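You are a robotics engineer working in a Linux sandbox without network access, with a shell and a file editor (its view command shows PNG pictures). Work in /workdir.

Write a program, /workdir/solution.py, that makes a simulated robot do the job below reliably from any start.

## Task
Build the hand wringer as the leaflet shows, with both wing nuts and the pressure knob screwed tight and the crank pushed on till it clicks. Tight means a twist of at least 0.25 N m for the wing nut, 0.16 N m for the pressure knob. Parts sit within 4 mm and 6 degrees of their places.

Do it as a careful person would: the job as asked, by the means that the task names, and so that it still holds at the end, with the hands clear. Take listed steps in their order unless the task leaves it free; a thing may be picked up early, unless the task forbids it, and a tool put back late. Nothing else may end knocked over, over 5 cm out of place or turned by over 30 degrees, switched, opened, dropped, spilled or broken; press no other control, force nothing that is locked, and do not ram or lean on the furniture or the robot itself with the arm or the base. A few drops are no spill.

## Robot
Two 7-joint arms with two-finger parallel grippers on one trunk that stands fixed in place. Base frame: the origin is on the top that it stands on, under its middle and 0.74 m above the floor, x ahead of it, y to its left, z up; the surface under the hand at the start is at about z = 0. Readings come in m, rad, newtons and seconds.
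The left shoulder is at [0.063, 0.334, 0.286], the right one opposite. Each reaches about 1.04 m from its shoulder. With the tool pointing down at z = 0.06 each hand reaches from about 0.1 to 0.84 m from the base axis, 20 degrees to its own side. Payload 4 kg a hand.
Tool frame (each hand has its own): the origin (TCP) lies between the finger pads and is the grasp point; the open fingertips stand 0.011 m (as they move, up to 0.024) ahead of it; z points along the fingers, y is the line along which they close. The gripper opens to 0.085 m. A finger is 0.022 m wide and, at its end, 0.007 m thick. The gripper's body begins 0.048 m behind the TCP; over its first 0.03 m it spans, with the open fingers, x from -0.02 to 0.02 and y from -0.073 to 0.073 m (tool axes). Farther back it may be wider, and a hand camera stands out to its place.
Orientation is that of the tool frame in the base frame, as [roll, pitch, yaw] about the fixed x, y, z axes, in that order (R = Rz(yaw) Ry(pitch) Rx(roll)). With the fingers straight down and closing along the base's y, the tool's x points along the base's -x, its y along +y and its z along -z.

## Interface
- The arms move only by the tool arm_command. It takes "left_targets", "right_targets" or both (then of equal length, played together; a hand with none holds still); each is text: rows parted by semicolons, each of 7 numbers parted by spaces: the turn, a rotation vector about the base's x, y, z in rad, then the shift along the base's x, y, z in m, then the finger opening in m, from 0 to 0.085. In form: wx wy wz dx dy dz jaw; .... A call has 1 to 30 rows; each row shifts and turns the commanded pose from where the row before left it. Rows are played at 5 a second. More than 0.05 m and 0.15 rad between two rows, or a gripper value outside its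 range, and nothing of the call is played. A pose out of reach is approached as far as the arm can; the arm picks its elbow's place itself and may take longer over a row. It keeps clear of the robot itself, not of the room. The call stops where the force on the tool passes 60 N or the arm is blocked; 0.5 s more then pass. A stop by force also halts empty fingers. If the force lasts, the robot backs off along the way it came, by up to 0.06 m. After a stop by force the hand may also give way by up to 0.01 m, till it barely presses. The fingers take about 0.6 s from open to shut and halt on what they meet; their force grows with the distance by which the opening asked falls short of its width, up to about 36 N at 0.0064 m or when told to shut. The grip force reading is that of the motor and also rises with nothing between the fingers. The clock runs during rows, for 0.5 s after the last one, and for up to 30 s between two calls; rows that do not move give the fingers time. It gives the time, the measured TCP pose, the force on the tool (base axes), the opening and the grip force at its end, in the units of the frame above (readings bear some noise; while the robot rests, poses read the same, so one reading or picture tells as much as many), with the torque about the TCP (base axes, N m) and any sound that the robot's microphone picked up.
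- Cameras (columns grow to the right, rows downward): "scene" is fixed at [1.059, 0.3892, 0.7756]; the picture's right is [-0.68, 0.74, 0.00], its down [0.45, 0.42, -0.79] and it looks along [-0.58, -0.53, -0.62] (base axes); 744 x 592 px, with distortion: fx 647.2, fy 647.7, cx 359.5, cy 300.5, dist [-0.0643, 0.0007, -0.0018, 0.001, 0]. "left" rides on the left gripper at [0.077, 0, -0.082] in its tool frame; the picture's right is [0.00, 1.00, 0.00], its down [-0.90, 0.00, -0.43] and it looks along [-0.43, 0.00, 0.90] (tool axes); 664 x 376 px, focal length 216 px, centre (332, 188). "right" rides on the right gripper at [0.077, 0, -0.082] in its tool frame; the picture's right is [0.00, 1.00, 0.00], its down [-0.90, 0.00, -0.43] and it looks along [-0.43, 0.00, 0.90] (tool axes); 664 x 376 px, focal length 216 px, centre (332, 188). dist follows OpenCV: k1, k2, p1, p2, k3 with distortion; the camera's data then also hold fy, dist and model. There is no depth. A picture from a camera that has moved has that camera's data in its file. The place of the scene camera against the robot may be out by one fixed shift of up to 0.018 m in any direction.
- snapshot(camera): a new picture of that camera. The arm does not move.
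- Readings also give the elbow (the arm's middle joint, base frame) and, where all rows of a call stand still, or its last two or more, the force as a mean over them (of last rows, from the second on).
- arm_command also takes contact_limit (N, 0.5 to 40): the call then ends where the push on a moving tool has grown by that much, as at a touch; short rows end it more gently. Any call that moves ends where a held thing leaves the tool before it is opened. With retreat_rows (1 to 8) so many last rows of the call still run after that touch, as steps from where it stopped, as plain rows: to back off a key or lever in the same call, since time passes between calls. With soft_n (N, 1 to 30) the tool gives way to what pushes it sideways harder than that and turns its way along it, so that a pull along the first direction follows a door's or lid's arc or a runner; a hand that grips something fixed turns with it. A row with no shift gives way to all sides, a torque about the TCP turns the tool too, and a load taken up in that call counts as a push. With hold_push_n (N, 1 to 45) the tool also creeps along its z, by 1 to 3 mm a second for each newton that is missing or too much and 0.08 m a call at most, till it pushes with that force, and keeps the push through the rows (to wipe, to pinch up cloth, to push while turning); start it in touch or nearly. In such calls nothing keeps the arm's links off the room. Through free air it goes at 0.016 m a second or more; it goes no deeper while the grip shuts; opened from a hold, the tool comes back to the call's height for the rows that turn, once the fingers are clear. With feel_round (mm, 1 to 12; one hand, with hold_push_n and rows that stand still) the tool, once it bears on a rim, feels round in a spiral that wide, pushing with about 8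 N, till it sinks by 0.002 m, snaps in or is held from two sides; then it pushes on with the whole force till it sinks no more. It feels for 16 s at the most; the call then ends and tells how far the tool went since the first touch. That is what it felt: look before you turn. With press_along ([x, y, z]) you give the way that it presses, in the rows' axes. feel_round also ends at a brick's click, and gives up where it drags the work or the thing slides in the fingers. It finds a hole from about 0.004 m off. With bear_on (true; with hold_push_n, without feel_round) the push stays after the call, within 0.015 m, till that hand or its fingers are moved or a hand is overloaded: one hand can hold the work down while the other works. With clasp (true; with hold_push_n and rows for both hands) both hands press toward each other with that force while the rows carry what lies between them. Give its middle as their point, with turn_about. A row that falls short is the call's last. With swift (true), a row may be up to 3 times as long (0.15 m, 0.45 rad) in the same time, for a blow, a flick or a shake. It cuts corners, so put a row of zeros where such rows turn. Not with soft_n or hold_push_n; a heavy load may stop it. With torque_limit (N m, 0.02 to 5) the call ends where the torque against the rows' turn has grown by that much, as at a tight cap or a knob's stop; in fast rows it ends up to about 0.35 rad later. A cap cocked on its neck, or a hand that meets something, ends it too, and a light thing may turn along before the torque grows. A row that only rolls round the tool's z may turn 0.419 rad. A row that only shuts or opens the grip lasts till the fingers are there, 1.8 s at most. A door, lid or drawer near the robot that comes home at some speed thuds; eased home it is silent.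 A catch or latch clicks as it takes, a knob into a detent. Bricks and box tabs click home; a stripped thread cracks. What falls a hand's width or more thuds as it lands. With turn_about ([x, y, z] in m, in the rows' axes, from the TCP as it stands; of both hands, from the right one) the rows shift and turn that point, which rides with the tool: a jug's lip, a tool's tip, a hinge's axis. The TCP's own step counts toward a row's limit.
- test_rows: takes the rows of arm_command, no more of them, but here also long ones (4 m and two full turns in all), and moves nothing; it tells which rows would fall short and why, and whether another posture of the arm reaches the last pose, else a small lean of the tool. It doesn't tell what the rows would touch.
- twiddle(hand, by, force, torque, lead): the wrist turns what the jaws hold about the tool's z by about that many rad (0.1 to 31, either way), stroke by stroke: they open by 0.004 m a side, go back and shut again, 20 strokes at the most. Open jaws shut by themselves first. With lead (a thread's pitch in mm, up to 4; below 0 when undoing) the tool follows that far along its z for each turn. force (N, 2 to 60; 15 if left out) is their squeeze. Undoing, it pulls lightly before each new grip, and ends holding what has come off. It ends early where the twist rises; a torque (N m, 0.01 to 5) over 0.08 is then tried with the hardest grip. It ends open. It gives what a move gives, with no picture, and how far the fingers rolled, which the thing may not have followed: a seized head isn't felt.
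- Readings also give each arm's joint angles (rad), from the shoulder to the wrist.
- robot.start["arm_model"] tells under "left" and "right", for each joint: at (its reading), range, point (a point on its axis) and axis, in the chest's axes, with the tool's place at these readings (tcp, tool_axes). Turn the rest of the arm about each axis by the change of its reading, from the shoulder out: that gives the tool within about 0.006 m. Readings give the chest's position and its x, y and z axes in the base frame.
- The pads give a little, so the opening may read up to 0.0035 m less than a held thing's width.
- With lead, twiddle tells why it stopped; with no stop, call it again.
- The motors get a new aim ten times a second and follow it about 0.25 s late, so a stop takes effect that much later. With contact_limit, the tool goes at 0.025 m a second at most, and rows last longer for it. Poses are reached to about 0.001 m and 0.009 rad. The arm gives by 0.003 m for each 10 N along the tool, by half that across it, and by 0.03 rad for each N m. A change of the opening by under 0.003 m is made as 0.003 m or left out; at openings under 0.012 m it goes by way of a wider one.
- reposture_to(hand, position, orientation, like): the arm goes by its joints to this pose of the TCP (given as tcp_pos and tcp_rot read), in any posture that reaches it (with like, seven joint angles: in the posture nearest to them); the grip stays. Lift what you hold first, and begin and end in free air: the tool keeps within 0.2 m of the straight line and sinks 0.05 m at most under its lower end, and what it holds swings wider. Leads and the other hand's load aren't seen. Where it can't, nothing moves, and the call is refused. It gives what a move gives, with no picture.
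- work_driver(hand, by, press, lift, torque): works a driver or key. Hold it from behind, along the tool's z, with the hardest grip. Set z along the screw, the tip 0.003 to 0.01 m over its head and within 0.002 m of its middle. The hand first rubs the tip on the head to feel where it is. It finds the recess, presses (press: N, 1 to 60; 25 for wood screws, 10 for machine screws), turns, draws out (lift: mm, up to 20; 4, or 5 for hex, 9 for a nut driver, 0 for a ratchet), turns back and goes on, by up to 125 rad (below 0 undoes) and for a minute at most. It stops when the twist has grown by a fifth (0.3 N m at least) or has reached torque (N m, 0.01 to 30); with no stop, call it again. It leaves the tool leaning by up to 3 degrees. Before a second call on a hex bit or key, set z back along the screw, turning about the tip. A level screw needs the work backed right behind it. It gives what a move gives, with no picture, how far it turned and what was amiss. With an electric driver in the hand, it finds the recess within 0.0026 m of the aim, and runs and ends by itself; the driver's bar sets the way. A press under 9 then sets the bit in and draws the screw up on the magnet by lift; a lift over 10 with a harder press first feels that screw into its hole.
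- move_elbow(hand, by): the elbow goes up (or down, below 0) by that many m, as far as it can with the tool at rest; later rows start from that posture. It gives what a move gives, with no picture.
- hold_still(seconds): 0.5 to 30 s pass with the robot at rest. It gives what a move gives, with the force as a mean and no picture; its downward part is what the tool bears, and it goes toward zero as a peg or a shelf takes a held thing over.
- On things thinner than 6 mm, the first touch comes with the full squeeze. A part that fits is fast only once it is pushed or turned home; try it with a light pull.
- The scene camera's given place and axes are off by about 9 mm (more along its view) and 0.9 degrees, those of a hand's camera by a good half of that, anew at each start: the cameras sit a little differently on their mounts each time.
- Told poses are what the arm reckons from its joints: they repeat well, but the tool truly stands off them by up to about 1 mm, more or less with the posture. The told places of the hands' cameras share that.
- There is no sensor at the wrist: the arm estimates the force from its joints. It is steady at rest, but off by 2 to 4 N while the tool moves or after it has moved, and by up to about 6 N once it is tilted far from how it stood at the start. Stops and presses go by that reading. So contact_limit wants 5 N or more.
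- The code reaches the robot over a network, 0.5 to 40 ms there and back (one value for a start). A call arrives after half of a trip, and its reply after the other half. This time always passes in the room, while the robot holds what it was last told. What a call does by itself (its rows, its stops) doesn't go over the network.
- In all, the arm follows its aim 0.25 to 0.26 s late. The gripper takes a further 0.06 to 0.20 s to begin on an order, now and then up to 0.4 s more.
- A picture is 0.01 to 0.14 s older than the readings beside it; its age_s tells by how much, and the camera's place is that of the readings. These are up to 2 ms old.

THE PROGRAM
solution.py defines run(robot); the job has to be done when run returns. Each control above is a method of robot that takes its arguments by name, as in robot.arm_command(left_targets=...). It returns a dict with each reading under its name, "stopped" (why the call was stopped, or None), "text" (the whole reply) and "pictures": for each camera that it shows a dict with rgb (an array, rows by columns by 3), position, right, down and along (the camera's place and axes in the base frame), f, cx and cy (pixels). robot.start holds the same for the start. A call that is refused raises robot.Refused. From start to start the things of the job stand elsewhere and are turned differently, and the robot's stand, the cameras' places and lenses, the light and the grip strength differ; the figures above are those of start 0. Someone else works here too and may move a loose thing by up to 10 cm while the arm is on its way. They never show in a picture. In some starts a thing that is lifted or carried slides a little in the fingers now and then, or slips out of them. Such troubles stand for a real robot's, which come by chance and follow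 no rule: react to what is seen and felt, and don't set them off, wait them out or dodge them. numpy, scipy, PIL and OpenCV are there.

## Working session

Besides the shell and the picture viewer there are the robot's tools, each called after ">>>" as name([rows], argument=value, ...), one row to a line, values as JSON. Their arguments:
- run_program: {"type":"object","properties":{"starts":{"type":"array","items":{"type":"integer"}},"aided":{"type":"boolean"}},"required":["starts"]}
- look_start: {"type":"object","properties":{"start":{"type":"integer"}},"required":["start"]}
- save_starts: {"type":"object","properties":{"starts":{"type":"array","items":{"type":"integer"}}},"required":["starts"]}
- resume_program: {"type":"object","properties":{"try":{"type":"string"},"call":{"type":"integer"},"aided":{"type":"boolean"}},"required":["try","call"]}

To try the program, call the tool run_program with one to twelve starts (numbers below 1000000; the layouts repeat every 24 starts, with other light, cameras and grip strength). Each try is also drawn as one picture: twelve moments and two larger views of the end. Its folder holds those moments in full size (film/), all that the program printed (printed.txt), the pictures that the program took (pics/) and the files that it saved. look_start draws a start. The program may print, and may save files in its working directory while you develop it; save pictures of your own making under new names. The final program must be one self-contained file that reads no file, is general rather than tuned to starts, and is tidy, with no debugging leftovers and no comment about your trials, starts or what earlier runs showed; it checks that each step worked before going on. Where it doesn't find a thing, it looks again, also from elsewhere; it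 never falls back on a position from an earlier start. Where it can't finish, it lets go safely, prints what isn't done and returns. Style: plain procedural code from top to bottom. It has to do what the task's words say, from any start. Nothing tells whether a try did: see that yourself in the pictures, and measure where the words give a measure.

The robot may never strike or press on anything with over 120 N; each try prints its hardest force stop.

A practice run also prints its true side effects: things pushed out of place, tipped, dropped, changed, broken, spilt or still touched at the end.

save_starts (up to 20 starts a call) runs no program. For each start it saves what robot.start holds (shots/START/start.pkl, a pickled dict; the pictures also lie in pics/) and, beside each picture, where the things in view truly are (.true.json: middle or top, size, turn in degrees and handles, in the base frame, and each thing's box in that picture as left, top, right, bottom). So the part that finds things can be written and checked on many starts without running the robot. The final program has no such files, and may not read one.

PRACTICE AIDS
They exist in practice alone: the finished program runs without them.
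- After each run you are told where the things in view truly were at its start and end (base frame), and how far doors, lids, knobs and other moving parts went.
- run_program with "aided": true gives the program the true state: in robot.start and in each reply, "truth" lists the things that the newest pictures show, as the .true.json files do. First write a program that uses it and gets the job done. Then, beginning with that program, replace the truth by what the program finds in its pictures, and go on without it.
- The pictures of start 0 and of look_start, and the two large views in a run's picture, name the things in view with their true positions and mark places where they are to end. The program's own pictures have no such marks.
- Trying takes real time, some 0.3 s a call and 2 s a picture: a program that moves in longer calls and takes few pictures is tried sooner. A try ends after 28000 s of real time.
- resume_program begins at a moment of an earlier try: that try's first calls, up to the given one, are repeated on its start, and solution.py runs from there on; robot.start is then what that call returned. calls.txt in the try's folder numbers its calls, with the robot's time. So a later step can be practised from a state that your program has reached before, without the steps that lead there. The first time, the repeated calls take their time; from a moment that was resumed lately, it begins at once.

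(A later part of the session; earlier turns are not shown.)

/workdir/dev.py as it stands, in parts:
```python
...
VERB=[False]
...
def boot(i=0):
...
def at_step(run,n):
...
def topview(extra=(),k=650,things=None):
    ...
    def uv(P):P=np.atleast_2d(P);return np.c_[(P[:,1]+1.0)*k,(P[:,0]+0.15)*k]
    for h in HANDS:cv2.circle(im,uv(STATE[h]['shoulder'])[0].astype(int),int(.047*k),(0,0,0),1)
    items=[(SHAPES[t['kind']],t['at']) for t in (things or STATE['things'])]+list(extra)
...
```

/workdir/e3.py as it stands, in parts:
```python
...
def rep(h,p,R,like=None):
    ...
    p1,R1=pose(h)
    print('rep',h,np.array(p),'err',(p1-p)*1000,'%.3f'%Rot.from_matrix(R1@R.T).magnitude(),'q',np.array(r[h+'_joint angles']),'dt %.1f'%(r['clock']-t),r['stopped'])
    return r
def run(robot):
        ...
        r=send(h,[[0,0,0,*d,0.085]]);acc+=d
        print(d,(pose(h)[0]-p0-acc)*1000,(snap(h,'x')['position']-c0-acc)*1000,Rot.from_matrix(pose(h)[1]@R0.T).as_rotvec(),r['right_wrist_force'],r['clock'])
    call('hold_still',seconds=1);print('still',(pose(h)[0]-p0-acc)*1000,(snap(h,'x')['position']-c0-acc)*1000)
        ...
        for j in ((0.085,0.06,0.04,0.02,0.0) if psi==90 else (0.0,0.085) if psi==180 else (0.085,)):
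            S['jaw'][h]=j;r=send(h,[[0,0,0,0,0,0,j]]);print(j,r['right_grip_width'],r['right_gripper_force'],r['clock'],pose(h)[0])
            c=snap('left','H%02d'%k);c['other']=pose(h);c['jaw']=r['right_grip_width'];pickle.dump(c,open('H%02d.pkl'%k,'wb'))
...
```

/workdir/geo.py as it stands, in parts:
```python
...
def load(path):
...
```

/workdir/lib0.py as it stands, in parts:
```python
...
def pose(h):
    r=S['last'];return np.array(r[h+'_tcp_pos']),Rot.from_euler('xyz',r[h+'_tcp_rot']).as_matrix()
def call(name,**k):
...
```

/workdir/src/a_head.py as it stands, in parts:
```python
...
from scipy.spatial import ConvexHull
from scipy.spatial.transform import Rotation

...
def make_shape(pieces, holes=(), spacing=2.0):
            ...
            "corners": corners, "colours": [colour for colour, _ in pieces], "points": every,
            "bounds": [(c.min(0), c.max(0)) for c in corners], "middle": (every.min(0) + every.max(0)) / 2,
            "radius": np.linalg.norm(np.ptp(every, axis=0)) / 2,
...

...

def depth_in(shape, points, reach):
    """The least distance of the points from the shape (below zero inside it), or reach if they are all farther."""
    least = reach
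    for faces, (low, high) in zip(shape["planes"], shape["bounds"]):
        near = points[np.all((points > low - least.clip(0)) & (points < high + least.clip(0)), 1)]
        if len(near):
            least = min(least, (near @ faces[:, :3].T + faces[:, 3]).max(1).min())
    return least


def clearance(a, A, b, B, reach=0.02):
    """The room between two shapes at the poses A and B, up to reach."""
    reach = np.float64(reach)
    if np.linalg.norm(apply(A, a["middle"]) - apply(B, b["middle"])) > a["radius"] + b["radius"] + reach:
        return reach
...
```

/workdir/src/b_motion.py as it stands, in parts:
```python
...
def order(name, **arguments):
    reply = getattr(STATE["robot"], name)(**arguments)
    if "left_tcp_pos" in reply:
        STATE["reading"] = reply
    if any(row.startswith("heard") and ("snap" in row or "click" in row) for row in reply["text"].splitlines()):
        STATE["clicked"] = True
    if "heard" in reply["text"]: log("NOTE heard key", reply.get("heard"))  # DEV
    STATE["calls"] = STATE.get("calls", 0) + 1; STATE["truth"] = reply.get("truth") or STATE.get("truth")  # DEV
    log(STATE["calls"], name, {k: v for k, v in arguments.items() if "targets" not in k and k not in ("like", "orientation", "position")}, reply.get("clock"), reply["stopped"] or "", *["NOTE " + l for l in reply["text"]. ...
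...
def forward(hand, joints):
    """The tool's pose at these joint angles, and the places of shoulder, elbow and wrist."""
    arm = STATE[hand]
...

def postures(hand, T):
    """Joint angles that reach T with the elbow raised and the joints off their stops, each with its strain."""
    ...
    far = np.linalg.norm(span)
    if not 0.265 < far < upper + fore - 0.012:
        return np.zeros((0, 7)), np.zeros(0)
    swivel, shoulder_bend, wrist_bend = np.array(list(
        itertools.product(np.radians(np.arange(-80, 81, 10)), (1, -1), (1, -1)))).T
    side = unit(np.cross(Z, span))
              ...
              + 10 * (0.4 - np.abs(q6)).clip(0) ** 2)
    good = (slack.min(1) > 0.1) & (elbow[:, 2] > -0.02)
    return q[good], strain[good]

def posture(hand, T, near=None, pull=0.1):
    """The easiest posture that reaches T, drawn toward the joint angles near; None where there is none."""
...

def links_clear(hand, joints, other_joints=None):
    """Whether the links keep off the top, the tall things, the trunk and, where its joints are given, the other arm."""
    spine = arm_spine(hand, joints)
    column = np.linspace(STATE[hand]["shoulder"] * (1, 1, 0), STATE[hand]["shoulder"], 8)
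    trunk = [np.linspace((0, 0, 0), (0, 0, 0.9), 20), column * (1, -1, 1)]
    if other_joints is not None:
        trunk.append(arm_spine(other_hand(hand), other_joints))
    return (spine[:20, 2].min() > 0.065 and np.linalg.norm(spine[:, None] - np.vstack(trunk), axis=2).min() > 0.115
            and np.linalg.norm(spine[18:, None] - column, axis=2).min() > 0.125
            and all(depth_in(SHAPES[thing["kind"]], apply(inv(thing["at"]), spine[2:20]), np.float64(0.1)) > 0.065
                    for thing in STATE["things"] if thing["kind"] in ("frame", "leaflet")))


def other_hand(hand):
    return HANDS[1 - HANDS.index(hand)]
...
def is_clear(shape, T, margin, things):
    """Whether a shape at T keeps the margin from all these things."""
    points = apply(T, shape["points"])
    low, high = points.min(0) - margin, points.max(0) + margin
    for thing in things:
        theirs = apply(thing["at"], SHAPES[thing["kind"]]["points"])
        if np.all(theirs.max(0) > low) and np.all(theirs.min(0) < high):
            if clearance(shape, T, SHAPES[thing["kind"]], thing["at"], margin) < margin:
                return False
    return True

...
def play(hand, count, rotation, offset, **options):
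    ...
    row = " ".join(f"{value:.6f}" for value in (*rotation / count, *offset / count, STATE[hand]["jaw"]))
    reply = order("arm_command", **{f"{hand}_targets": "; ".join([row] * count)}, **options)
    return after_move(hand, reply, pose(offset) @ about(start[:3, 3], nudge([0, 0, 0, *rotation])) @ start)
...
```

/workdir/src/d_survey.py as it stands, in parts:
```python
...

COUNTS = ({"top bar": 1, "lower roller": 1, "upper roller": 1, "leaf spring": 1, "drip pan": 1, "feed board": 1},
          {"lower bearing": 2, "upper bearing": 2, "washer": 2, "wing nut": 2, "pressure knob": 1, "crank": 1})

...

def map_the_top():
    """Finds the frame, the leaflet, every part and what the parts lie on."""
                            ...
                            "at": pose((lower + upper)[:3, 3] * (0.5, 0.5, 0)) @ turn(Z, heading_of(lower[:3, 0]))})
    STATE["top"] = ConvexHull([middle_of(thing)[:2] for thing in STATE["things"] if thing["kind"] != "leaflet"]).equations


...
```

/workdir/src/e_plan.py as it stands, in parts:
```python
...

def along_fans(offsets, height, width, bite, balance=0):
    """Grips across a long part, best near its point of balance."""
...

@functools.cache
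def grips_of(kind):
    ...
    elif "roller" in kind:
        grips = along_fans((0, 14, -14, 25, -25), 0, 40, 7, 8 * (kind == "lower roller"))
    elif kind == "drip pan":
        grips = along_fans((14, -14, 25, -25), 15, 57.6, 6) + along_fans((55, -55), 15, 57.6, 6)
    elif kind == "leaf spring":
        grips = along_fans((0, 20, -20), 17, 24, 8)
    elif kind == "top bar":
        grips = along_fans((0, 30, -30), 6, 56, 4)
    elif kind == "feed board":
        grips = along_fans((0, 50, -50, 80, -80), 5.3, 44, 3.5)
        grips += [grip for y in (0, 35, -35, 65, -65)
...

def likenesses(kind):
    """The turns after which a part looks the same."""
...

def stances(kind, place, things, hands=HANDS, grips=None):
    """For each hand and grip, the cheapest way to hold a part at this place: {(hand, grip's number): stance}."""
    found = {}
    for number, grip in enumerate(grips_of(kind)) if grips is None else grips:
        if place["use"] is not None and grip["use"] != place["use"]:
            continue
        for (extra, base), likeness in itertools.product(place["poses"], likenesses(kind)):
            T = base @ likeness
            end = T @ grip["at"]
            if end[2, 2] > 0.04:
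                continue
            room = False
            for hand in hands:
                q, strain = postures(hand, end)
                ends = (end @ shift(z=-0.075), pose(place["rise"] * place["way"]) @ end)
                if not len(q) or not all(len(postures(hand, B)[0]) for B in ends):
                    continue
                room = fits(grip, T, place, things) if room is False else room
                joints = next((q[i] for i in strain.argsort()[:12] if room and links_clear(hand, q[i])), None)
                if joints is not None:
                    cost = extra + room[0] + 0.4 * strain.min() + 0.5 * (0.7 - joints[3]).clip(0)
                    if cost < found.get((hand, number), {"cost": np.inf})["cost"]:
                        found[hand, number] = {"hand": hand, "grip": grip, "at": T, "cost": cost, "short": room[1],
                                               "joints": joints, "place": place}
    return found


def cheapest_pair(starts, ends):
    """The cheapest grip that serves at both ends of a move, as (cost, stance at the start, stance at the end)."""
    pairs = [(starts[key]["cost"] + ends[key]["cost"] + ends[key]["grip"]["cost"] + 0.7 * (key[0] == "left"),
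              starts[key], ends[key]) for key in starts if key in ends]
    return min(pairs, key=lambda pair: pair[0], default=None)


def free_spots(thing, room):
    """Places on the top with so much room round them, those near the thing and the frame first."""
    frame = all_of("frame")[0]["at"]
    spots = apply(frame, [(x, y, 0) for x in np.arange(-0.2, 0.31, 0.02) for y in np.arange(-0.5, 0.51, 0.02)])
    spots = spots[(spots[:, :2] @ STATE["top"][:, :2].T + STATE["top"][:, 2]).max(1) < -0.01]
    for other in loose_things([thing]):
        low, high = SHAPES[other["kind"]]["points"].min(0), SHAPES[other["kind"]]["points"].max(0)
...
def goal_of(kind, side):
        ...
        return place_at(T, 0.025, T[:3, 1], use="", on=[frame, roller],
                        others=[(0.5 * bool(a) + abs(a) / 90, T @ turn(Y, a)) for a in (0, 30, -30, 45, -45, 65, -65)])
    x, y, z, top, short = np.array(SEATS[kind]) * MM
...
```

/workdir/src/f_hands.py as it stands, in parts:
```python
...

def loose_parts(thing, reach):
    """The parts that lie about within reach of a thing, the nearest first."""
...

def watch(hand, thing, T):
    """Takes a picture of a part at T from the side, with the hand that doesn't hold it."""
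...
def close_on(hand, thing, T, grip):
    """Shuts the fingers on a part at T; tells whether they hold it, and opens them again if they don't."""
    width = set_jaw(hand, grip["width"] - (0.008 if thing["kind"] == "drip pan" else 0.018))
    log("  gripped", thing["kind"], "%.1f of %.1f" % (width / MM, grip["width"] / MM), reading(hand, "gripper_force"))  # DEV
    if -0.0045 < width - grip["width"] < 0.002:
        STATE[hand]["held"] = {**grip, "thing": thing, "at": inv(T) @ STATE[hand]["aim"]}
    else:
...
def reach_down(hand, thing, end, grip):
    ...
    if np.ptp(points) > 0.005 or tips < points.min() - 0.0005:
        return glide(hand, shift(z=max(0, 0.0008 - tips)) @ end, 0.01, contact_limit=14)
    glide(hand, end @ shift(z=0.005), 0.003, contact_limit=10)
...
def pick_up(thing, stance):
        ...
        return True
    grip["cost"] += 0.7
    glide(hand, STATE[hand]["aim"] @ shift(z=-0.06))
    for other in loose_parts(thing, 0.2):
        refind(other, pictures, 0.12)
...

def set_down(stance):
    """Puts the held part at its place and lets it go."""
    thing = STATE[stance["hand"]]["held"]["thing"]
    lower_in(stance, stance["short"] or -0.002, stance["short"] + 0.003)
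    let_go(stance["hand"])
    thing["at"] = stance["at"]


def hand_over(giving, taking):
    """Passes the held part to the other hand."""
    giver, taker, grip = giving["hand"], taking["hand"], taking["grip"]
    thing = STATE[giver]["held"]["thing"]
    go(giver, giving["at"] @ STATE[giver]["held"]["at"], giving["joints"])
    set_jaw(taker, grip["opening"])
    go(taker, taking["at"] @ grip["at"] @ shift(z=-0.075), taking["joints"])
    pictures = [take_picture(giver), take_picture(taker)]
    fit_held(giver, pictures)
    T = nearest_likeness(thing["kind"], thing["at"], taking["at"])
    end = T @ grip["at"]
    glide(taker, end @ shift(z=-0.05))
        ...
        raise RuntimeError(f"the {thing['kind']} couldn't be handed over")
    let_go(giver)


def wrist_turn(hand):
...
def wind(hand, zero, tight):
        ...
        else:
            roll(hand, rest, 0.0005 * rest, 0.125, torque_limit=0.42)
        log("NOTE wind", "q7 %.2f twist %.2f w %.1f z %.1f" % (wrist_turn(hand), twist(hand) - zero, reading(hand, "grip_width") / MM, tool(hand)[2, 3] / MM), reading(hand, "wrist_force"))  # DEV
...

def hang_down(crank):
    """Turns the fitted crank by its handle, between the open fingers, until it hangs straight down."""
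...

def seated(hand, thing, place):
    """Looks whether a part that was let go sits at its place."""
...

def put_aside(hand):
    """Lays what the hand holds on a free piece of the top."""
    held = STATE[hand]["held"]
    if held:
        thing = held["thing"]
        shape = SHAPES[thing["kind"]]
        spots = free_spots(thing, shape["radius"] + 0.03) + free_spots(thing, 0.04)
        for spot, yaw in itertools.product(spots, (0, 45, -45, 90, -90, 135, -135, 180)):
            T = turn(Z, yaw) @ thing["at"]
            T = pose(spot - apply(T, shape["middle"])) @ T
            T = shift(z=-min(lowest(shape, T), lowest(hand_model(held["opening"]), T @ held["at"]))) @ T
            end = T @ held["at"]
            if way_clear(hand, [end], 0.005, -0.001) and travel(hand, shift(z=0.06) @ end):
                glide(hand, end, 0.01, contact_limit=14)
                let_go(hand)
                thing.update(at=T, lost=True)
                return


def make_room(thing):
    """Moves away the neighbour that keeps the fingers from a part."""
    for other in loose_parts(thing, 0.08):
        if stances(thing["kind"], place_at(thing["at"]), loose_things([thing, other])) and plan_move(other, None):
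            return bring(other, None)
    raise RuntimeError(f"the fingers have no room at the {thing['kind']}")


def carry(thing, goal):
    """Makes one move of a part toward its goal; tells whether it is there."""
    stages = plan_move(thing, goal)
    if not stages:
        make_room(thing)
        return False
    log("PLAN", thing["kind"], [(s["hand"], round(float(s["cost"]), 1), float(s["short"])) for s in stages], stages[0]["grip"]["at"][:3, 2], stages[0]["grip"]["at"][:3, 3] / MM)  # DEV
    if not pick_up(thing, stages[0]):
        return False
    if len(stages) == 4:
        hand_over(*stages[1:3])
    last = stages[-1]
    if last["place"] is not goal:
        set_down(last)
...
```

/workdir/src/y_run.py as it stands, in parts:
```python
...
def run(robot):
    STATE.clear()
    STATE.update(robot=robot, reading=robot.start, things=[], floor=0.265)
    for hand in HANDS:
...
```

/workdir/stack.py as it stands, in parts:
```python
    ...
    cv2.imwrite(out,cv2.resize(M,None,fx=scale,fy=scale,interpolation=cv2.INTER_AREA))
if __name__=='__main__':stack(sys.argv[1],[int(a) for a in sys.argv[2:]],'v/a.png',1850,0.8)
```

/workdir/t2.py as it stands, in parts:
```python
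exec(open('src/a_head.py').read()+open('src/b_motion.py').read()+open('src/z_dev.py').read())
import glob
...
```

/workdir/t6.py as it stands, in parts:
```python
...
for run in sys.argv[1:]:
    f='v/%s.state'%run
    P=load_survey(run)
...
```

```bash
cd /workdir; cat > sim.py <<'EOF'
"""Kinematic stand-in for planning tests: python3 sim.py RUN[:seed] ... (seed>0: parts are shuffled / moved)"""
exec(open('dev.py').read())
import traceback,inspect
src=inspect.getsource if False else None
_t=open('src/b_motion.py').read();_t=_t[_t.index('def postures'):_t.index('def posture(')]
import re
_t=_t.replace('def postures','def loose_postures').replace('np.arange(-80, 81, 10)','np.arange(-120, 121, 2)')
_t=re.sub(r'good = .*','good = slack.min(1) > 0',_t);_t=re.sub(r'if not 0\.\d+ < far < upper \+ fore - 0.012','if not 0.243 < far < upper + fore - 0.001',_t);exec(_t)
EV=[]
def log(*a):
    s=' '.join(str(x) for x in a)
    if VERB[0] and (VERB[0]>1 or s.startswith(('PLAN','plan','TROUBLE','SIM','route','NOTE','refused'))):sys.stdout.write(s[:220]+'\n')
    if s.startswith(('TROUBLE','SIM','refused')):EV.append(s)
    if s.startswith('PLAN'):EV.append('P')
class Fake:
    class Refused(Exception):pass
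    def __init__(s):
        s.q={h:reading(h,'joint angles') for h in HANDS};s.T={h:STATE[h]['aim'] for h in HANDS};s.w={h:.085 for h in HANDS};s.t=0;s.grip={h:None for h in HANDS};s.F=np.zeros(3)
    def reply(s,stopped=None,text=''):
        r=dict(STATE['reading'],stopped=stopped,text=text,clock=s.t)
        for h in HANDS:
            r.update({h+'_tcp_pos':s.T[h][:3,3]-STATE[h]['bias'],h+'_tcp_rot':Rotation.from_matrix(s.T[h][:3,:3]).as_euler('xyz'),h+'_joint angles':s.q[h],h+'_grip_width':s.w[h],h+'_wrist_force':np.zeros(3),h+'_ft_torque':np.zeros(3)})
        return r
    def ik(s,h,T,near):
        q,_=loose_postures(h,T)
        return q[(((q-near)**2)*(1,1,2,1,1,1,.5)).sum(1).argmin()] if len(q) else None
    def meets(s,h,q):
        o=other_hand(h);a=arm_spine(h,q);b=np.vstack([arm_spine(o,s.q[o]),np.linspace(STATE[o]['shoulder']*(1,1,0),STATE[o]['shoulder'],8)])
        return np.linalg.norm(a[:,None]-b,axis=2).min()<0.13
    def hit(s,h,T,what):
        sh=hand_model(s.w[h]);H=STATE[h]['held']
        for t in loose_things([s.target] if s.target else []):
            if not is_clear(sh,T,-0.002,[t]):log('SIM hand hits',t['kind'],what,[f.name for f in traceback.extract_stack()][-7:-3]);return
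            if H and what=='swing' and not is_clear(SHAPES[H['thing']['kind']],T@inv(H['at']),0.001,[t]):log('SIM load hits',t['kind']);return
    target=None
    def reposture_to(s,hand,position,orientation,like):
        T=pose(np.array(position)+STATE[hand]['bias'],Rotation.from_euler('xyz',orientation).as_matrix());q=s.ik(hand,T,np.array(like))
        if q is None or s.meets(hand,q):raise s.Refused('no way')
        s.t+=np.abs(q-s.q[hand]).max()/.33+.6;s.q[hand],s.T[hand]=q,T;s.hit(hand,T,'swing');return s.reply()
    def arm_command(s,**k):
        h='left' if 'left_targets' in k else 'right';rows=np.array([r.split() for r in k[h+'_targets'].split(';')],float);s.t+=.5+.2*len(rows)*(2 if 'contact_limit' in k else 1)
        assert len(rows)<=30 and np.linalg.norm(rows[:,3:6],axis=1).max()<=.05 and np.linalg.norm(rows[:,:3],axis=1).max()<=(.15 if rows[0,3:6].any() and 'torque_limit' not in k and np.linalg.norm(rows[0,3:6])>1e-3 else .419),rows[0]
        T0=s.T[h]
        for r in rows:
            T=pose(r[3:6])@about(s.T[h][:3,3],nudge([0,0,0,*r[:3]]))@s.T[h];q=s.ik(h,T,s.q[h])
            if q is None or np.abs(q-s.q[h]).max()>1.2 or s.meets(h,q):
                log('SIM short',h,'none' if q is None else 'meets' if s.meets(h,q) else 'jump',[f.name for f in traceback.extract_stack()][-7:-3]);break
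            s.q[h],s.T[h]=q,T
        s.w[h]=max(rows[-1,6],s.grip[h] or 0)
        if s.grip[h] and rows[-1,6]>s.grip[h]:s.grip[h]=None
        if distance(T0,s.T[h])>.003:s.hit(h,s.T[h],'glide')
        return s.reply(text='heard: snap')
def take_picture(hand):return {'hand':hand,'tool':STATE[hand]['aim'],'hands':[]}
def register(p,*a):return p
def fit_held(*a):pass
def keep_fit(*a):pass
def checkpoint(n):pass
def measure(thing,T,*a):return T,.9
def refind(thing,*a):thing.update(lost=False,place=None);return True
def wind(hand,zero,tight):
    roll(hand,np.pi/2-wrist_turn(hand),0,.125);R.n=getattr(R,'n',0)+1;R.grip[hand]=STATE['lastgrip'];return R.n%3==0
_close_on=close_on
def close_on(hand,thing,T,grip):
    R.grip[hand]=STATE['lastgrip']=grip['width'];R.target=thing;return _close_on(hand,thing,T,grip)
_set_jaw=set_jaw
def set_jaw(hand,o):
    if o==0 and not R.grip[hand]:R.grip[hand]=STATE['lastgrip']
    return _set_jaw(hand,o)
def displace(thing,rng,far=.1,spin=8,gap=.003):
    hull=ConvexHull(np.vstack([apply(t['at'],SHAPES[t['kind']]['points'])[:,:2] for t in STATE['things']]+[STATE[h]['shoulder'][None,:2] for h in HANDS])).equations
    sh=SHAPES[thing['kind']]
    for _ in range(200):
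        a=rng.random()*7;T=pose(rng.uniform(.3,1)*far*np.array([np.cos(a),np.sin(a),0]))@about(middle_of(thing),turn(Z,rng.uniform(-spin,spin)))@thing['at'];T=shift(z=-lowest(sh,T))@T
        P=apply(T,sh['at'])[:,:2]
        if is_clear(sh,T,gap,loose_things([thing])) and (P@hull[:,:2].T+hull[:,2]).max()<.02 and min(np.linalg.norm(P-c,axis=1).min() for c in [STATE[h]['shoulder'][:2] for h in HANDS]+[(0.05,0)])>.07:
            thing['at']=T;return
def still_there(thing,pictures):
    R.target=thing
    if thing['kind'] not in('washer','lower roller','upper roller') and not thing.get('place') and not thing.get('pushed') and RNG.random()<PUSH:
        thing['pushed']=True;displace(thing,RNG)
    return True
def look(name):
    cv2.imwrite(name,topview([(s,STATE[h]['aim']@o) for h in HANDS for s,o in hand_and_load(h)]))
def simulate(name):
    global R,RNG,PUSH
    run_,seed=(name.split(':')+['0'])[:2];seed=int(seed);RNG=np.random.default_rng([seed,int(run_.split('start')[1])]);PUSH=.35*(seed>0)
    f='v/%s.state'%run_
    if os.path.exists(f):
        boot(int(run_.split('start')[1]));STATE['things']=pickle.load(open(f,'rb'))[0]
    else:at_step(run_,0)
    STATE.pop('step',None);STATE['floor']=.05;grips_of.cache_clear();outline_top()
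    for h in HANDS:STATE[h].update(held=None,aim=tool(h),jaw=.085)
    if seed>=100:
        for t in STATE['things']:
            if t['kind'] in SEATS and t['kind'] not in('washer','lower roller','upper roller'):
                if SHAPES[t['kind']]['radius']<.06:
                    rs=RESTS[t['kind']];t['at']=resting(t['kind'],rs[RNG.integers(len(rs))][0],middle_of(t)*(1,1,0),0)
                displace(t,RNG,.05,180 if SHAPES[t['kind']]['radius']<.06 else 20,.012)
    R=STATE['robot']=Fake();STATE['reading']=R.reply();EV.clear();t0=time.process_time();out=[]
    for kind,side in STEPS:
        STATE['began']=R.t;EV.clear();t1=time.process_time();R.target=None
        try:fit(kind,side)
        except RuntimeError as e:
            out.append('FATAL %s: %s'%(kind,e));look('v/sim_%s.png'%name.replace(':','_'));pickle.dump({k:v for k,v in STATE.items() if k!='robot'},open('v/sim_%s.pkl'%name.replace(':','_'),'wb'))
        ev=list(dict.fromkeys(e for e in EV if e!='P'));n=EV.count('P')
        if ev or n>3+(kind=='pressure knob') or time.process_time()-t1>40:out.append('%s x%d %.0fs %s'%(kind,n,time.process_time()-t1,' | '.join(ev)[:260]))
        if any(o.startswith('FATAL') for o in out):break
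    else:
        for h in HANDS:
            try:park(h)
            except RuntimeError as e:out.append('FATAL park %s'%e)
    sys.stdout.write('%s sim %.0f cpu %.0f %s\n'%(name,R.t,time.process_time()-t0,''.join('\n    '+o for o in out)));sys.stdout.flush()
def print(*a):
    if VERB[0]:sys.stdout.write(' '.join(map(str,a))+'\n')
if __name__=='__main__':
    VERB[0]=int(os.environ.get('V',0))
    for name in sys.argv[1:]:simulate(name)
EOF
python3 - <<'EOF'
import re
p='/workdir/src/d_survey.py';s=open(p).read()
s=s.replace('''    STATE["top"] = ConvexHull([middle_of(thing)[:2] for thing in STATE["things"] if thing["kind"] != "leaflet"]).equations
''','''    outline_top()
''')
s=s.replace('''def map_the_top():''','''def outline_top():
    """Notes how far the top is known to go: it bears the middles of all things, and both arms."""
    borne = [middle_of(thing) for thing in STATE["things"]] + [STATE[hand]["shoulder"] for hand in HANDS]
    STATE["top"] = ConvexHull(np.array(borne)[:, :2]).equations


def map_the_top():''')
open(p,'w').write(s)
EOF
ls v/*.state; export OMP_NUM_THREADS=1 OPENBLAS_NUM_THREADS=1; (python3 sim.py 019_start48 > v/s1.txt 2>&1 &); timeout 500 python3 sim.py 019_start53; sleep 5; cat v/s1.txt
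```

```text
v/006_start24.state
019_start53 sim 1634 cpu 179 
    FATAL feed board: too slow
    feed board x9 64s TROUBLE the left hand found no way to its goal
019_start48 sim 1661 cpu 171 
    upper roller x1 6s refused no way
    FATAL feed board: too slow
    feed board x9 61s TROUBLE the left hand found no way to its goal
```

```bash
cd /workdir; cp -r src v/src_019; python3 - <<'EOF'
import re
def sub(path, a, b, new):
    s=open(path).read();i=s.index(a);j=s.index(b,i) if b else len(s);open(path,'w').write(s[:i]+new+s[j:])
def rep(path,a,b):
    s=open(path).read();assert a in s,a;open(path,'w').write(s.replace(a,b))
B='src/b_motion.py';E='src/e_plan.py';F='src/f_hands.py';Y='src/y_run.py'
rep(B,"if not 0.265 < far","if not 0.255 < far")
rep(B,"good = (slack.min(1) > 0.1) &","good = np.all(slack > (0.1, 0.1, 0.1, 0.04, 0.1, 0.08, 0.1), 1) &")
sub(B,"def links_clear","def other_hand",'''def links_clear(hand, joints, other_joints=None):
    """Whether the links keep off the top, the tall things, the trunk and the other arm, parked or at these joints."""
    spine, other = arm_spine(hand, joints), other_hand(hand)
    ours, theirs = (np.linspace(STATE[one]["shoulder"] * (1, 1, 0), STATE[one]["shoulder"], 8) for one in (hand, other))
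    theirs = np.vstack([theirs, theirs + 0.3 * Z if other_joints is None else arm_spine(other, other_joints)])
    return (spine[:20, 2].min() > 0.065 and cdist(spine, np.linspace(0 * Z, 0.9 * Z, 20)).min() > 0.115
            and cdist(spine, theirs).min() > 0.145 and cdist(spine[18:], ours).min() > 0.125
            and all(depth_in(SHAPES[thing["kind"]], apply(inv(thing["at"]), spine[2:20]), np.float64(0.1)) > 0.065
                    for thing in STATE["things"] if thing["kind"] in ("frame", "leaflet")))


''')
rep('src/a_head.py',"from scipy.spatial.transform","from scipy.spatial.distance import cdist\nfrom scipy.spatial.transform")
sub(B,"def go(",None,'''def parking(hand):
    side = np.sign(STATE[hand]["shoulder"][1])
    return pose(STATE[hand]["shoulder"] * (1, 1, 0) + (0.22, 0.2 * side, 0.36)) @ turn(Z, -90 * side) @ DOWN


def go(hand, goal, near=None):
    """Takes the hand to goal, in the posture nearest to the joint angles near; the other gives way if it has to."""
    joints, other = None if near is None else posture(hand, goal, near, 100), other_hand(hand)
    if not (travel(hand, goal, joints)
            or not STATE[other]["held"] and travel(other, parking(other)) and travel(hand, goal, joints)):
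        raise RuntimeError(f"the {hand} hand found no way to its goal")


def park(hand):
    """Draws the hand back to its own side, out of the other's way."""
    if distance(STATE[hand]["aim"], parking(hand)) > 0.01:
        go(hand, parking(hand))
''')
sub(E,"def along_fans","@functools",'''def along_fans(offsets, height, width, bite, balance=0, use=""):
    """Grips across a long part, best near its point of balance."""
    return [grip for y in offsets for grip in fan((0, y, height), X, width, -Z, (0, -15, 15, -30, 30, -45, 45), (bite,),
                                                  abs(y - balance) / 40, use)]


''')
rep(E,'''8 * (kind == "lower roller"))''','''8 * (kind == "lower roller"))
        grips += along_fans((50, -50), 0, 40, 7, use="carry")''')
rep(E,'''along_fans((14, -14, 25, -25), 15, 57.6, 6) + along_fans((55, -55), 15, 57.6, 6)''','''along_fans((14, -14, 25, -25, 55, -55), 15, 57.6, 6) + along_fans((82, -82), 15, 57.6, 6, use="carry")''')
rep(E,'''along_fans((0, 20, -20), 17, 24, 8)''','''along_fans((0, 20, -20), 17, 24, 8) + along_fans((50, -50, 75, -75), 10, 24, 7, use="carry")''')
rep(E,'''along_fans((0, 30, -30), 6, 56, 4)''','''along_fans((0, 30, -30), 6, 56, 4) + along_fans((55, -55, 80, -80), 6, 56, 4, use="carry")''')
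rep(E,'''along_fans((0, 50, -50, 80, -80), 5.3, 44, 3.5)''','''along_fans((0, 50, -50, 80, -80, 105, -105), 5.3, 44, 3.5, use="carry")''')
sub(E,"def likenesses","def likenesses",'''def rough_grips(thing):
    """Grips from all sides on a small part as it lies; it may turn in them, so they only serve to shift it."""
    shape, to_own = SHAPES[thing["kind"]], inv(thing["at"])
    points, grips = apply(thing["at"], shape["at"]), []
    centres = [middle_of(thing)] + [apply(thing["at"], piece.mean(0)) for piece in shape["corners"] if thing["kind"] == "crank"]
    for centre, yaw in itertools.product(centres, range(0, 180, 15)):
        axes = pose(centre) @ turn(Z, yaw)
        x, y, z = apply(inv(axes), points).T
        y, z = y[np.abs(x) < 0.013], z[np.abs(x) < 0.013]
        if shape["radius"] < 0.06 and len(y) and np.ptp(y) < 0.066:
            middle = apply(to_own @ axes, (0, (y.min() + y.max()) / 2, (z.min() + z.max()) / 2)) / MM
            grips += fan(middle, (to_own @ axes)[:3, 1], np.ptp(y) / MM, -to_own[:3, 2], (0, 20, -20, 40, -40, 60, -60),
                         (3,), np.ptp(y) / 0.03, "rough", (6, 3.5))
    return grips


''')
sub(E,"def stances","STEPS = ",'''def stances(kind, place, things, hands=HANDS, grips=None):
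    """For each hand and grip, the cheapest way to hold a part at this place: {(hand, grip's id): stance}."""
    found = {}
    for grip in grips_of(kind) if grips is None else grips:
        if place["use"] is not None and grip["use"] != place["use"]:
            continue
        turns = [np.eye(4)] if grip["use"] == "rough" else likenesses(kind)
        for (extra, base), likeness in itertools.product(place["poses"], turns):
            T = base @ likeness
            end = T @ grip["at"]
            if end[2, 2] > 0.04:
                continue
            room = False
            for hand in hands:
                q, strain = postures(hand, end)
                ends = (end @ shift(z=-0.06), pose(place["rise"] * place["way"]) @ end)
                if not len(q) or not all(len(postures(hand, B)[0]) for B in ends):
                    continue
                room = fits(grip, T, place, things) if room is False else room
                joints = next((q[i] for i in strain.argsort()[:12] if room and links_clear(hand, q[i])), None)
                if joints is not None:
                    cost = extra + room[0] + 0.4 * strain.min() + 0.5 * (0.7 - joints[3]).clip(0) + sum(
                        one == hand and angle(B, end) < 25 and distance(B, end) < 0.03 for one, B in STATE["mishaps"])
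                    if cost < found.get((hand, id(grip)), {"cost": np.inf})["cost"]:
                        found[hand, id(grip)] = {"hand": hand, "grip": grip, "at": T, "cost": cost, "short": room[1],
                                                 "joints": joints, "place": place}
    return found


def shun(stance):
    """Makes stances like this one dearer, so that the next attempt differs."""
    STATE["mishaps"].append((stance["hand"], stance["at"] @ stance["grip"]["at"]))


def cheapest_pair(starts, ends):
    """The cheapest grip that serves at both ends of a move, as (cost, stance at the start, stance at the end)."""
    pairs = [(starts[key]["cost"] + ends[key]["cost"] + ends[key]["grip"]["cost"] + 0.7 * (key[0] == "left"),
              starts[key], ends[key]) for key in starts if key in ends]
    return min(pairs, key=lambda pair: pair[0], default=None)


def on_top(points):
    """Which of the points are surely over the top, and not at the robot's feet."""
    feet = [(0, 0)] + [STATE[hand]["shoulder"][:2] for hand in HANDS]
    return (((points[:, :2] @ STATE["top"][:, :2].T + STATE["top"][:, 2]).max(1) < 0)
            & (cdist(points[:, :2], feet).min(1) > 0.13))


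def free_places(thing, lying, away=False):
    """Poses with room on the top for a part that lies as in one of these: the handiest first, or those out of the way."""
    shape, things = SHAPES[thing["kind"]], loose_things([thing])
    spots = np.array(list(itertools.product(np.arange(0, 0.8, 0.02), np.arange(-0.9, 0.9, 0.02), [0])))
    spots = spots[on_top(spots)]
    to_frame, to_thing, *to_arms = cdist([all_of("frame")[0]["at"][:3, 3], middle_of(thing),
                                          *(STATE[hand]["shoulder"] * (1, 1, 0) for hand in HANDS)], spots)
    cost = to_thing + 1.5 * to_frame + 5 * (0.3 - np.min(to_arms, 0)).clip(0) + 10 * away * (0.35 - to_frame).clip(0)
    for other in things:
        low, high = SHAPES[other["kind"]]["points"].min(0), SHAPES[other["kind"]]["points"].max(0)
        local = apply(inv(other["at"]), spots + 0.01 * Z)
        room = np.linalg.norm(local - local.clip(low, high), axis=1) - 0.03 * (high[2] > 0.1)
        cost += 30 * (min(shape["radius"], 0.05) + 0.04 - room).clip(0)
    for _ in range(10):
        spot = spots[cost.argmin()]
        cost[np.linalg.norm(spots - spot, axis=1) < 0.07] = np.inf
        for T, yaw in itertools.product(lying, (0, 45, -45, 90, -90, 135, -135, 180)):
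            T = turn(Z, yaw) @ T
            T = pose(spot - apply(T, shape["middle"]) * (1, 1, 0) - lowest(shape, T) * Z) @ T
            if on_top(apply(T, shape["points"])).all() and is_clear(shape, T, 0.015, things):
                yield T


def grips_in(found):
    return list({id(stance["grip"]): stance["grip"] for stance in found.values()}.values())


def serves(kind, T, found):
    """Whether the grip of one of these stances clears the top when the part lies on it as in T."""
    T = shift(z=-lowest(SHAPES[kind], T)) @ T
    return any((T @ likeness @ grip["at"])[2, 2] < -0.45 and fits(grip, T @ likeness, place_at(T), [])
               for grip, likeness in itertools.product(grips_in(found), likenesses(kind)))


def plan_stopover(thing, starts, ends):
    """A move to a place on the top from which a part can be taken with a better grip, or where it is out of the way."""
    kind, things = thing["kind"], loose_things([thing])
    rests = [resting(kind, down, (0, 0, 0), 0) for down, _ in RESTS[kind]]
    rests = [T for T in rests if serves(kind, T, starts)]
    onward = [T for T in rests if ends and serves(kind, T, ends)]
    if not ends or all(stance["grip"]["use"] == "rough" for stance in starts.values()):
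        rests, onward = [thing["at"]], []
    halfway = [T for T in rests if between(T[2, :3], thing["at"][2, :3]) > 60][:1] or rests
    found = []
    for T in free_places(thing, onward or halfway, not ends):
        place = place_at(T, short=0.004)
        pair = cheapest_pair(starts, stances(kind, place, things, {hand for hand, _ in starts}, grips_in(starts)))
        after = pair and onward and cheapest_pair(stances(kind, place, things, HANDS, grips_in(ends)), ends)
        if pair and (after or not onward):
            found.append((pair[0] + (after[0] if after else 0), *pair[1:]))
            if len(found) > 3:
                break
    return min(found, key=lambda pair: pair[0], default=None)


def plan_handover(thing, starts, ends):
    """A move on which one hand takes a part from the other: (cost, first stance, giving, taking, last stance)."""
    pairs = sorted(((a["cost"] + a["grip"]["cost"] + b["cost"] + b["grip"]["cost"], a, b) for a in starts.values()
                    for b in ends.values() if a["hand"] != b["hand"]), key=lambda pair: pair[0])
    for cost, first, last in pairs[:300]:
        for likeness in likenesses(thing["kind"]):
            give, take = likeness @ first["grip"]["at"], last["grip"]["at"]
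            giver, taker = hand_model(first["grip"]["opening"]), hand_model(last["grip"]["opening"])
            if any(clearance(giver, give @ shift(z=-a), taker, take @ shift(z=-b), 0.012) < 0.012
                   for a, b in ((0, 0), (0, 0.03), (0, 0.07), (0.03, 0), (0.07, 0))):
                continue
            options = []
            for x, y, yaw in itertools.product((0.35, 0.45), (-0.1, 0.05, 0.2), range(0, 360, 30)):
                T = shift(x, y, 0.3) @ turn(Z, yaw) @ DOWN @ inv(give)
                ways = [postures(stance["hand"], T @ grip @ shift(z=-back))
                        for back in (0, 0.075) for stance, grip in ((first, give), (last, take))]
                if all(len(q) for q, _ in ways):
                    a, b = (q[strain.argmin()] for q, strain in ways[:2])
                    if (links_clear(first["hand"], a, b) and links_clear(last["hand"], b, a)
                            and is_clear(taker, T @ take, 0.025, loose_things([thing]))):
                        options.append((sum(strain.min() for _, strain in ways) + 3 * (not on_top(T[None, :3, 3])[0]), T, a, b))
            if options:
                _, T, a, b = min(options, key=lambda option: option[0])
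                return cost, first, {**first, "at": T @ likeness, "joints": a}, {**last, "at": T, "joints": b}, last
    return None


def place_of(thing):
    return thing.get("place") or place_at(thing["at"])


def plan_move(thing, goal):
    """The stances of a part's next move, toward its goal or else out of the way; None if there is no such move."""
    kind, things = thing["kind"], loose_things([thing])
    ends = goal and stances(kind, goal, things)
    if goal and not ends:
        return None
    starts = stances(kind, place_of(thing), things)
    log("plan", kind, len(starts), ends and len(ends))  # DEV
    move = goal and cheapest_pair(starts, ends)
    if not move and goal and kind == "feed board":
        move = plan_handover(thing, starts, ends)
    move = move or starts and plan_stopover(thing, starts, ends)
    if not move:
        starts = stances(kind, place_of(thing), things, HANDS, rough_grips(thing))
        move = starts and plan_stopover(thing, starts, ends)
    return move[1:] if move else None


''')
rep(E,"(0, 30, -30, 45, -45, 65, -65)","(0, 30, -30, 45, -45, 65, -65, 90, -90)")
rep(Y,"things=[], floor","things=[], mishaps=[], floor")
# hands
sub(F,"def loose_parts","def watch",'''def loose_parts(thing, T, reach):
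    """The parts that lie about within reach of a thing at T, the nearest first."""
    parts = [other for other in near_things(thing, T, reach)
             if other["kind"] in SEATS and not any(other.get(state) for state in ("fitted", "place", "waiting"))]
    return sorted(parts, key=lambda other: clearance(SHAPES[thing["kind"]], T, *models([other])[0], reach))


''')
rep(F,'''    width = set_jaw(hand, grip["width"] - (0.008 if thing["kind"] == "drip pan" else 0.018))''','''    rough = grip["use"] == "rough"
    width = set_jaw(hand, 0 if rough else grip["width"] - (0.008 if thing["kind"] == "drip pan" else 0.018))''')
rep(F,'''    if -0.0045 < width - grip["width"] < 0.002:
        STATE[hand]["held"] = {**grip, "thing": thing, "at": inv(T) @ STATE[hand]["aim"]}''','''    if (0.006 if rough else grip["width"] - 0.0045) < width < grip["width"] + 0.002:
        STATE[hand]["held"] = {**grip, "thing": thing, "at": inv(T) @ STATE[hand]["aim"], "taken": STATE[hand]["aim"],
                               "width": width if rough else grip["width"]}''')
rep(F,'''    grip["cost"] += 0.7
''','''    shun(stance)
''')
rep(F,"loose_parts(thing, 0.2)",'loose_parts(thing, thing["at"], 0.2)')
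sub(F,"def set_down","def hand_over",'''def set_down(stance):
    """Puts the held part in its seat and lets it go."""
    thing = STATE[stance["hand"]]["held"]["thing"]
    lower_in(stance, stance["short"] or -0.002, stance["short"] + 0.003)
    let_go(stance["hand"])
    thing["at"] = stance["at"]


def lay_down(hand):
    """Lowers the held part until it touches the top, and lets it go."""
    arm = STATE[hand]
    thing = arm["held"]["thing"]
    height = min(lowest(shape, arm["aim"] @ offset) for shape, offset in hand_and_load(hand))
    glide(hand, shift(z=-height - 0.003) @ arm["aim"], 0.008, contact_limit=10)
    let_go(hand)
    thing["at"] = shift(z=-lowest(SHAPES[thing["kind"]], thing["at"])) @ thing["at"]


''')
rep(F,'''    let_go(giver)
''','''    let_go(giver)
    park(giver)
''')
sub(F,"def hang_down","def seated",'''def crank_way(hand, crank, raised_by):
    """The poses through which open fingers round the crank's handle turn it back by so many degrees."""
    axes, sign = pose(axes=all_of("frame")[0]["at"][:3, :3]), np.sign(raised_by)

    def around_handle(done, lead, grasp):
        handle = apply(crank["at"] @ turn(Y, -done), (0, 0.052, -0.055))
        return pose(handle) @ axes @ turn(Y, (raised_by - done) / 2) @ shift(x=lead * sign) @ grasp

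    for lean, yaw in itertools.product((15, 0, 30, 45, -15), (-90, 90)):
        grasp = turn(X, -lean) @ turn(Z, yaw) @ DOWN @ shift(z=-0.015)
        way = [around_handle(0, 0, grasp), *(around_handle(done, 0.007, grasp) for done in np.linspace(0, raised_by, 7)[1:]),
               around_handle(raised_by, 0, grasp)]
        way = [way[0] @ shift(z=-0.06), *way, way[-1] @ shift(z=-0.06)]
        joints = [posture(hand, T) for T in way]
        if all(q is not None and links_clear(hand, q) and np.abs(q - joints[0]).max() < 1.5
               and is_clear(hand_model(0.033), T, 0.004, loose_things([crank])) for q, T in zip(joints, way)):
            yield way


def hang_down(crank):
    """Turns the fitted crank by its handle until it hangs straight down."""
    frame = all_of("frame")[0]
    for _ in range(4):
        raised_by = np.degrees(rotvec(inv(frame["at"]) @ crank["at"])[1])
        log("NOTE crank raised by %.1f" % raised_by)  # DEV
        if abs(raised_by) < 3.5:
            return
        for hand, way in ((hand, way) for hand in HANDS[::-1] for way in crank_way(hand, crank, raised_by)):
            park(other_hand(hand))
            set_jaw(hand, 0.033)
            if travel(hand, way[0], posture(hand, way[0])):
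                break
        else:
            break
        if all(glide(hand, T, 0.01, contact_limit=25) for T in way[1:-1]):
            crank["at"] = crank["at"] @ turn(Y, -raised_by)
        glide(hand, STATE[hand]["aim"] @ shift(z=-0.06), 0.015)
        pictures = sight(hand, crank, crank["at"], place_at(crank["at"], on=[frame]))[1]
        crank["at"], share = measure(crank, crank["at"], pictures, crank["at"], [0.001] * 3 + [0.01, 0.04, 0.01],
                                     [(0, 0, 0, 0, swung, 0) for swung in np.arange(-1.7, 1.7, 0.03)])
        keep_fit(pictures, crank, crank["at"]); log("NOTE share", share)  # DEV
    log("TROUBLE crank not hanging")  # DEV
    print("The crank is on, but may not hang straight down.")


''')
sub(F,"def put_aside",None,'''def put_aside(hand):
    """Lays what the hand holds on a free piece of the top, the way it lay before, or else under the upright hand."""
    held = STATE[hand]["held"]
    if held:
        thing = held["thing"]
        lying = (held["taken"] if held["taken"][2, 2] < -0.45 else DOWN) @ inv(held["at"])
        for T in free_places(thing, [lying]):
            end = shift(z=max(0, -lowest(hand_model(held["opening"]), T @ held["at"]))) @ T @ held["at"]
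            if posture(hand, end) is not None and way_clear(hand, [end], 0.005, -0.001) and travel(hand, shift(z=0.06) @ end):
                lay_down(hand)
                thing["lost"] = True
                return
        raise RuntimeError(f"no place was found to lay the {thing['kind']} down")


def make_room(thing, goal):
    """Moves away a loose part that keeps the fingers from a part or from its goal."""
    kind = thing["kind"]
    for place in [goal] * bool(goal) + [place_of(thing)]:
        near = loose_parts(thing, place["at"], 0.3)
        count = next((count for count in range(len(near) + 1) if stances(kind, place, loose_things([thing, *near[:count]]))), 0)
        if count:
            thing["waiting"] = True
            bring(near[count - 1], None)
            thing["waiting"] = False
            return
    raise RuntimeError(f"no grip was found that moves the {kind}")


def carry(thing, stages, goal):
    """Makes one move of a part; tells whether that has brought it to its goal."""
    log("PLAN", thing["kind"], [(s["hand"], round(float(s["cost"]), 1), float(s["short"])) for s in stages], stages[0]["grip"]["use"], stages[0]["grip"]["at"][:3, 2], stages[0]["grip"]["at"][:3, 3] / MM, "" if stages[-1]["place"] is goal else stages[-1]["at"][:3, 3])  # DEV
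    if not pick_up(thing, stages[0]):
        return False
    if len(stages) == 4:
        hand_over(*stages[1:3])
    last = stages[-1]
    if last["place"] is not goal:
        line_up(last)
        lay_down(last["hand"])
        return goal is None
    (screw_in if goal["use"] == "screw" else push_on if thing["kind"] == "crank" else set_down)(last)
    return seated(last["hand"], thing, goal) or thing.get("fast")


def bring(thing, goal):
    """Moves a part to its goal, or out of the way if it has none, trying again where something goes amiss."""
    for _ in range(12):
        if thing.get("lost") and not search(thing):
            raise RuntimeError(f"the {thing['kind']} wasn't found again")
        if STATE["reading"]["clock"] - STATE["began"] > 900: raise RuntimeError("too slow")  # DEV
        stages = plan_move(thing, goal)
        if not stages:
            make_room(thing, goal)
            continue
        try:
            if carry(thing, stages, goal):
                return
        except RuntimeError as trouble:
            print(f"Trying again: {trouble}.")
            log("TROUBLE", trouble)  # DEV
            for stance in stages:
                shun(stance)
            for hand in HANDS:
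                put_aside(hand)
    raise RuntimeError(f"the {thing['kind']} couldn't be brought to its place")
''')
rep('sim.py',"STATE['floor']=.05;","STATE['floor']=.05;STATE['mishaps']=[];")
EOF
export OMP_NUM_THREADS=1 OPENBLAS_NUM_THREADS=1; (python3 sim.py 019_start49 > v/s1.txt 2>&1 &); timeout 550 python3 -m cProfile -o v/prof sim.py 019_start48; cat v/s1.txt; python3 -c "
import pstats;pstats.Stats('v/prof').sort_stats('cumtime').print_stats(32)" | cut -c1-130 | tail -34
```

```text
019_start48 sim 1083 cpu 146 
    lower bearing x1 15s SIM short left meets ['watch', 'look_from', 'travel', 'glide']
    upper roller x1 8s refused no way
    FATAL crank: the left hand found no way to its goal
019_start49 sim 1091 cpu 134 
    388/1    0.007    0.000  148.226  148.226 {built-in method builtins.exec}
        1    0.000    0.000  148.225  148.225 sim.py:1(<module>)
        1    0.001    0.001  147.463  147.463 sim.py:84(simulate)
       16    0.000    0.000  147.375    9.211 /workdir/src/y_run.py:3(fit)
       17    0.004    0.000  146.446    8.614 /workdir/src/f_hands.py:460(bring)
       18    0.001    0.000  120.150    6.675 /workdir/src/e_plan.py:241(plan_move)
       44    0.448    0.010  119.955    2.726 /workdir/src/e_plan.py:107(stances)
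    63949    2.512    0.000   87.904    0.001 /workdir/src/b_motion.py:122(is_clear)
     8231    0.292    0.000   86.747    0.011 /workdir/src/e_plan.py:89(fits)
    70804    0.513    0.000   77.450    0.001 /workdir/src/a_head.py:279(clearance)
   147158   33.290    0.000   76.235    0.001 /workdir/src/a_head.py:269(depth_in)
123803/61052    0.114    0.000   64.323    0.001 {built-in method builtins.all}
  4501514   40.109    0.000   40.109    0.000 {method 'reduce' of 'numpy.ufunc' objects}
    25822    0.033    0.000   28.939    0.001 /workdir/src/e_plan.py:100(<genexpr>)
       18    0.003    0.000   26.292    1.461 /workdir/src/f_hands.py:444(carry)
    49174    3.927    0.000   25.004    0.001 /workdir/src/b_motion.py:60(postures)
    11186    0.016    0.000   21.211    0.002 {built-in method builtins.next}
      122    0.004    0.000   18.107    0.148 /workdir/src/b_motion.py:256(travel)
     9785    0.024    0.000   16.242    0.002 {built-in method builtins.sum}
      277    0.026    0.000   16.233    0.059 /workdir/src/b_motion.py:237(routes)
    12372    0.016    0.000   16.215    0.001 /workdir/src/e_plan.py:102(<genexpr>)
    34484    0.069    0.000   13.637    0.000 /workdir/src/e_plan.py:123(<genexpr>)
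   117996    9.424    0.000   13.013    0.000 /workdir/src/b_motion.py:53(aim_link)
     1869    0.028    0.000   12.541    0.007 /workdir/src/b_motion.py:217(swing_clear)
       34    0.001    0.000   11.100    0.326 /workdir/src/f_hands.py:75(sight)
       34    0.087    0.003   11.090    0.326 /workdir/src/f_hands.py:17(watch)
    15963    0.264    0.000   10.878    0.001 /workdir/src/b_motion.py:101(links_clear)
       17    0.001    0.000    9.832    0.578 /workdir/src/f_hands.py:203(lower_in)
       18    0.001    0.000    9.698    0.539 /workdir/src/f_hands.py:186(line_up)
       52    0.001    0.000    9.619    0.185 /workdir/src/d_survey.py:18(look_from)
```

```bash
cd /workdir; cat > ed.py <<'EOF'
def sub(path, a, b, new):
    s=open(path).read();i=s.index(a);j=s.index(b,i) if b else len(s);open(path,'w').write(s[:i]+new+s[j:])
def rep(path,a,b):
    s=open(path).read();assert a in s,a;open(path,'w').write(s.replace(a,b))
A,B,C,D,E,F,Y,ZZ=('src/%s.py'%n for n in 'a_head b_motion c_sight d_survey e_plan f_hands y_run z_dev'.split())
EOF
python3 - <<'EOF'
from ed import *
sub(A,"def depth_in","def clearance",'''def depth_in(shape, points, reach):
    """The least distance of the points from the shape (below zero inside it), or reach if they are all farther."""
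    points = np.ascontiguousarray(points.T)
    low, high = shape["bounds"].transpose(1, 0, 2)[..., None] + np.array([-1, 1]).reshape(2, 1, 1, 1) * max(reach, 0)
    points = points[:, np.all((points > low.min(0)) & (points < high.max(0)), 0)]
    near = np.all((points > low) & (points < high), 1)
    for piece in np.flatnonzero(near.any(1)):
        faces = shape["planes"][piece]
        reach = min(reach, (faces[:, :3] @ points[:, near[piece]] + faces[:, 3:]).max(0).min())
    return reach


''')
rep(A,'"bounds": [(c.min(0), c.max(0)) for c in corners], "middle"','"bounds": np.array([(c.min(0), c.max(0)) for c in corners]),\n            "box": box(*np.c_[every.min(0), every.max(0)].ravel()), "middle"')
rep(A,"    reach = np.float64(reach)\n","")
rep(B,"np.float64(0.1)","0.1")
rep(B,'''    points = apply(T, shape["points"])
    low, high = points.min(0) - margin, points.max(0) + margin
    for thing in things:
        theirs = apply(thing["at"], SHAPES[thing["kind"]]["points"])
        if np.all(theirs.max(0) > low) and np.all(theirs.min(0) < high):
            if clearance(shape, T, SHAPES[thing["kind"]], thing["at"], margin) < margin:
                return False
    return True''','''    if not things:
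        return True
    ours = T[:3, :3] @ shape["points"].T + T[:3, 3:]
    theirs = np.array([apply(thing["at"], SHAPES[thing["kind"]]["box"]) for thing in things])
    near = np.all((theirs.max(1) > ours.min(1) - margin) & (theirs.min(1) < ours.max(1) + margin), 1)
    return all(clearance(shape, T, SHAPES[thing["kind"]], thing["at"], margin) >= margin
               for thing in itertools.compress(things, near))''')
EOF
export OMP_NUM_THREADS=1 OPENBLAS_NUM_THREADS=1; V=1 python3 sim.py 019_start48 | tail -14 | cut -c1-200
```

```text
NOTE heard key None
NOTE heard key None
NOTE heard key None
route right [array([ 0.388, -0.083,  0.184]), array([ 0.377, -0.067,  0.184])] [ 0.377 -0.067  0.184]
NOTE crank raised by 45.0
route right [array([ 0.377, -0.067,  0.184]), array([ 0.282, -0.535,  0.36 ])] [ 0.282 -0.535  0.36 ]
NOTE heard key None
NOTE heard key None
NOTE heard key None
route right [array([ 0.282, -0.535,  0.36 ]), array([ 0.282, -0.535,  0.36 ])] [ 0.282 -0.535  0.36 ]
019_start48 sim 1083 cpu 47 
    lower bearing x1 5s SIM short left meets ['watch', 'look_from', 'travel', 'glide']
    upper roller x1 3s refused no way
    FATAL crank: the left hand found no way to its goal
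```

```bash
cd /workdir; sed -i 's/    if "heard" in reply\["text"\]: log("NOTE heard key".*//' src/b_motion.py; python3 - <<'EOF'
s=open('/workdir/src/b_motion.py').read().replace('STATE["clicked"] = True\n\n','STATE["clicked"] = True\n');open('/workdir/src/b_motion.py','w').write(s)
EOF
cat > t13.py <<'EOF'
exec(open('dev.py').read())
STATE.update(pickle.load(open('v/sim_019_start48.pkl','rb')))
h='left';T=STATE[h]['aim'];q=reading(h,'joint angles');print(T,q)
print(len(raised(h,T,q)),links_clear(h,q,reading('right','joint angles')))
for t in loose_things():
    c=clearance(hand_model(STATE[h]['jaw']),T,SHAPES[t['kind']],t['at'],0.03)
    if c<0.03:print(t['kind'],c)
print(lowest(hand_model(STATE[h]['jaw']),T))
for rise in (.05,.1,.2):
    up=shift(z=rise)@T;p=posture(h,up,q,100);print(p, way_clear(h,line(T,up,.03)[1:],.001,0))
EOF
python3 t13.py
```

```text
[[-0.003  0.706  0.708  0.27 ]
 [ 1.     0.003  0.001 -0.124]
 [-0.002  0.708 -0.706  0.132]
 [ 0.     0.     0.     1.   ]] [ 1.424  0.724 -0.262  1.806  1.148  1.112  2.271]
6 False
frame 0.025699863268061604
top bar 0.018799863268061646
upper roller 0.02529986326806159
upper bearing 0.02595310785045083
wing nut 0.022547310028752782
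washer 0.02463729561051402
0.09848695051407427
[ 1.405  0.632 -0.289  1.771  1.082  1.176  2.392] True
[ 1.385  0.551 -0.317  1.718  1.025  1.25   2.512] True
[ 1.348  0.43  -0.369  1.555  0.945  1.422  2.743] True
```

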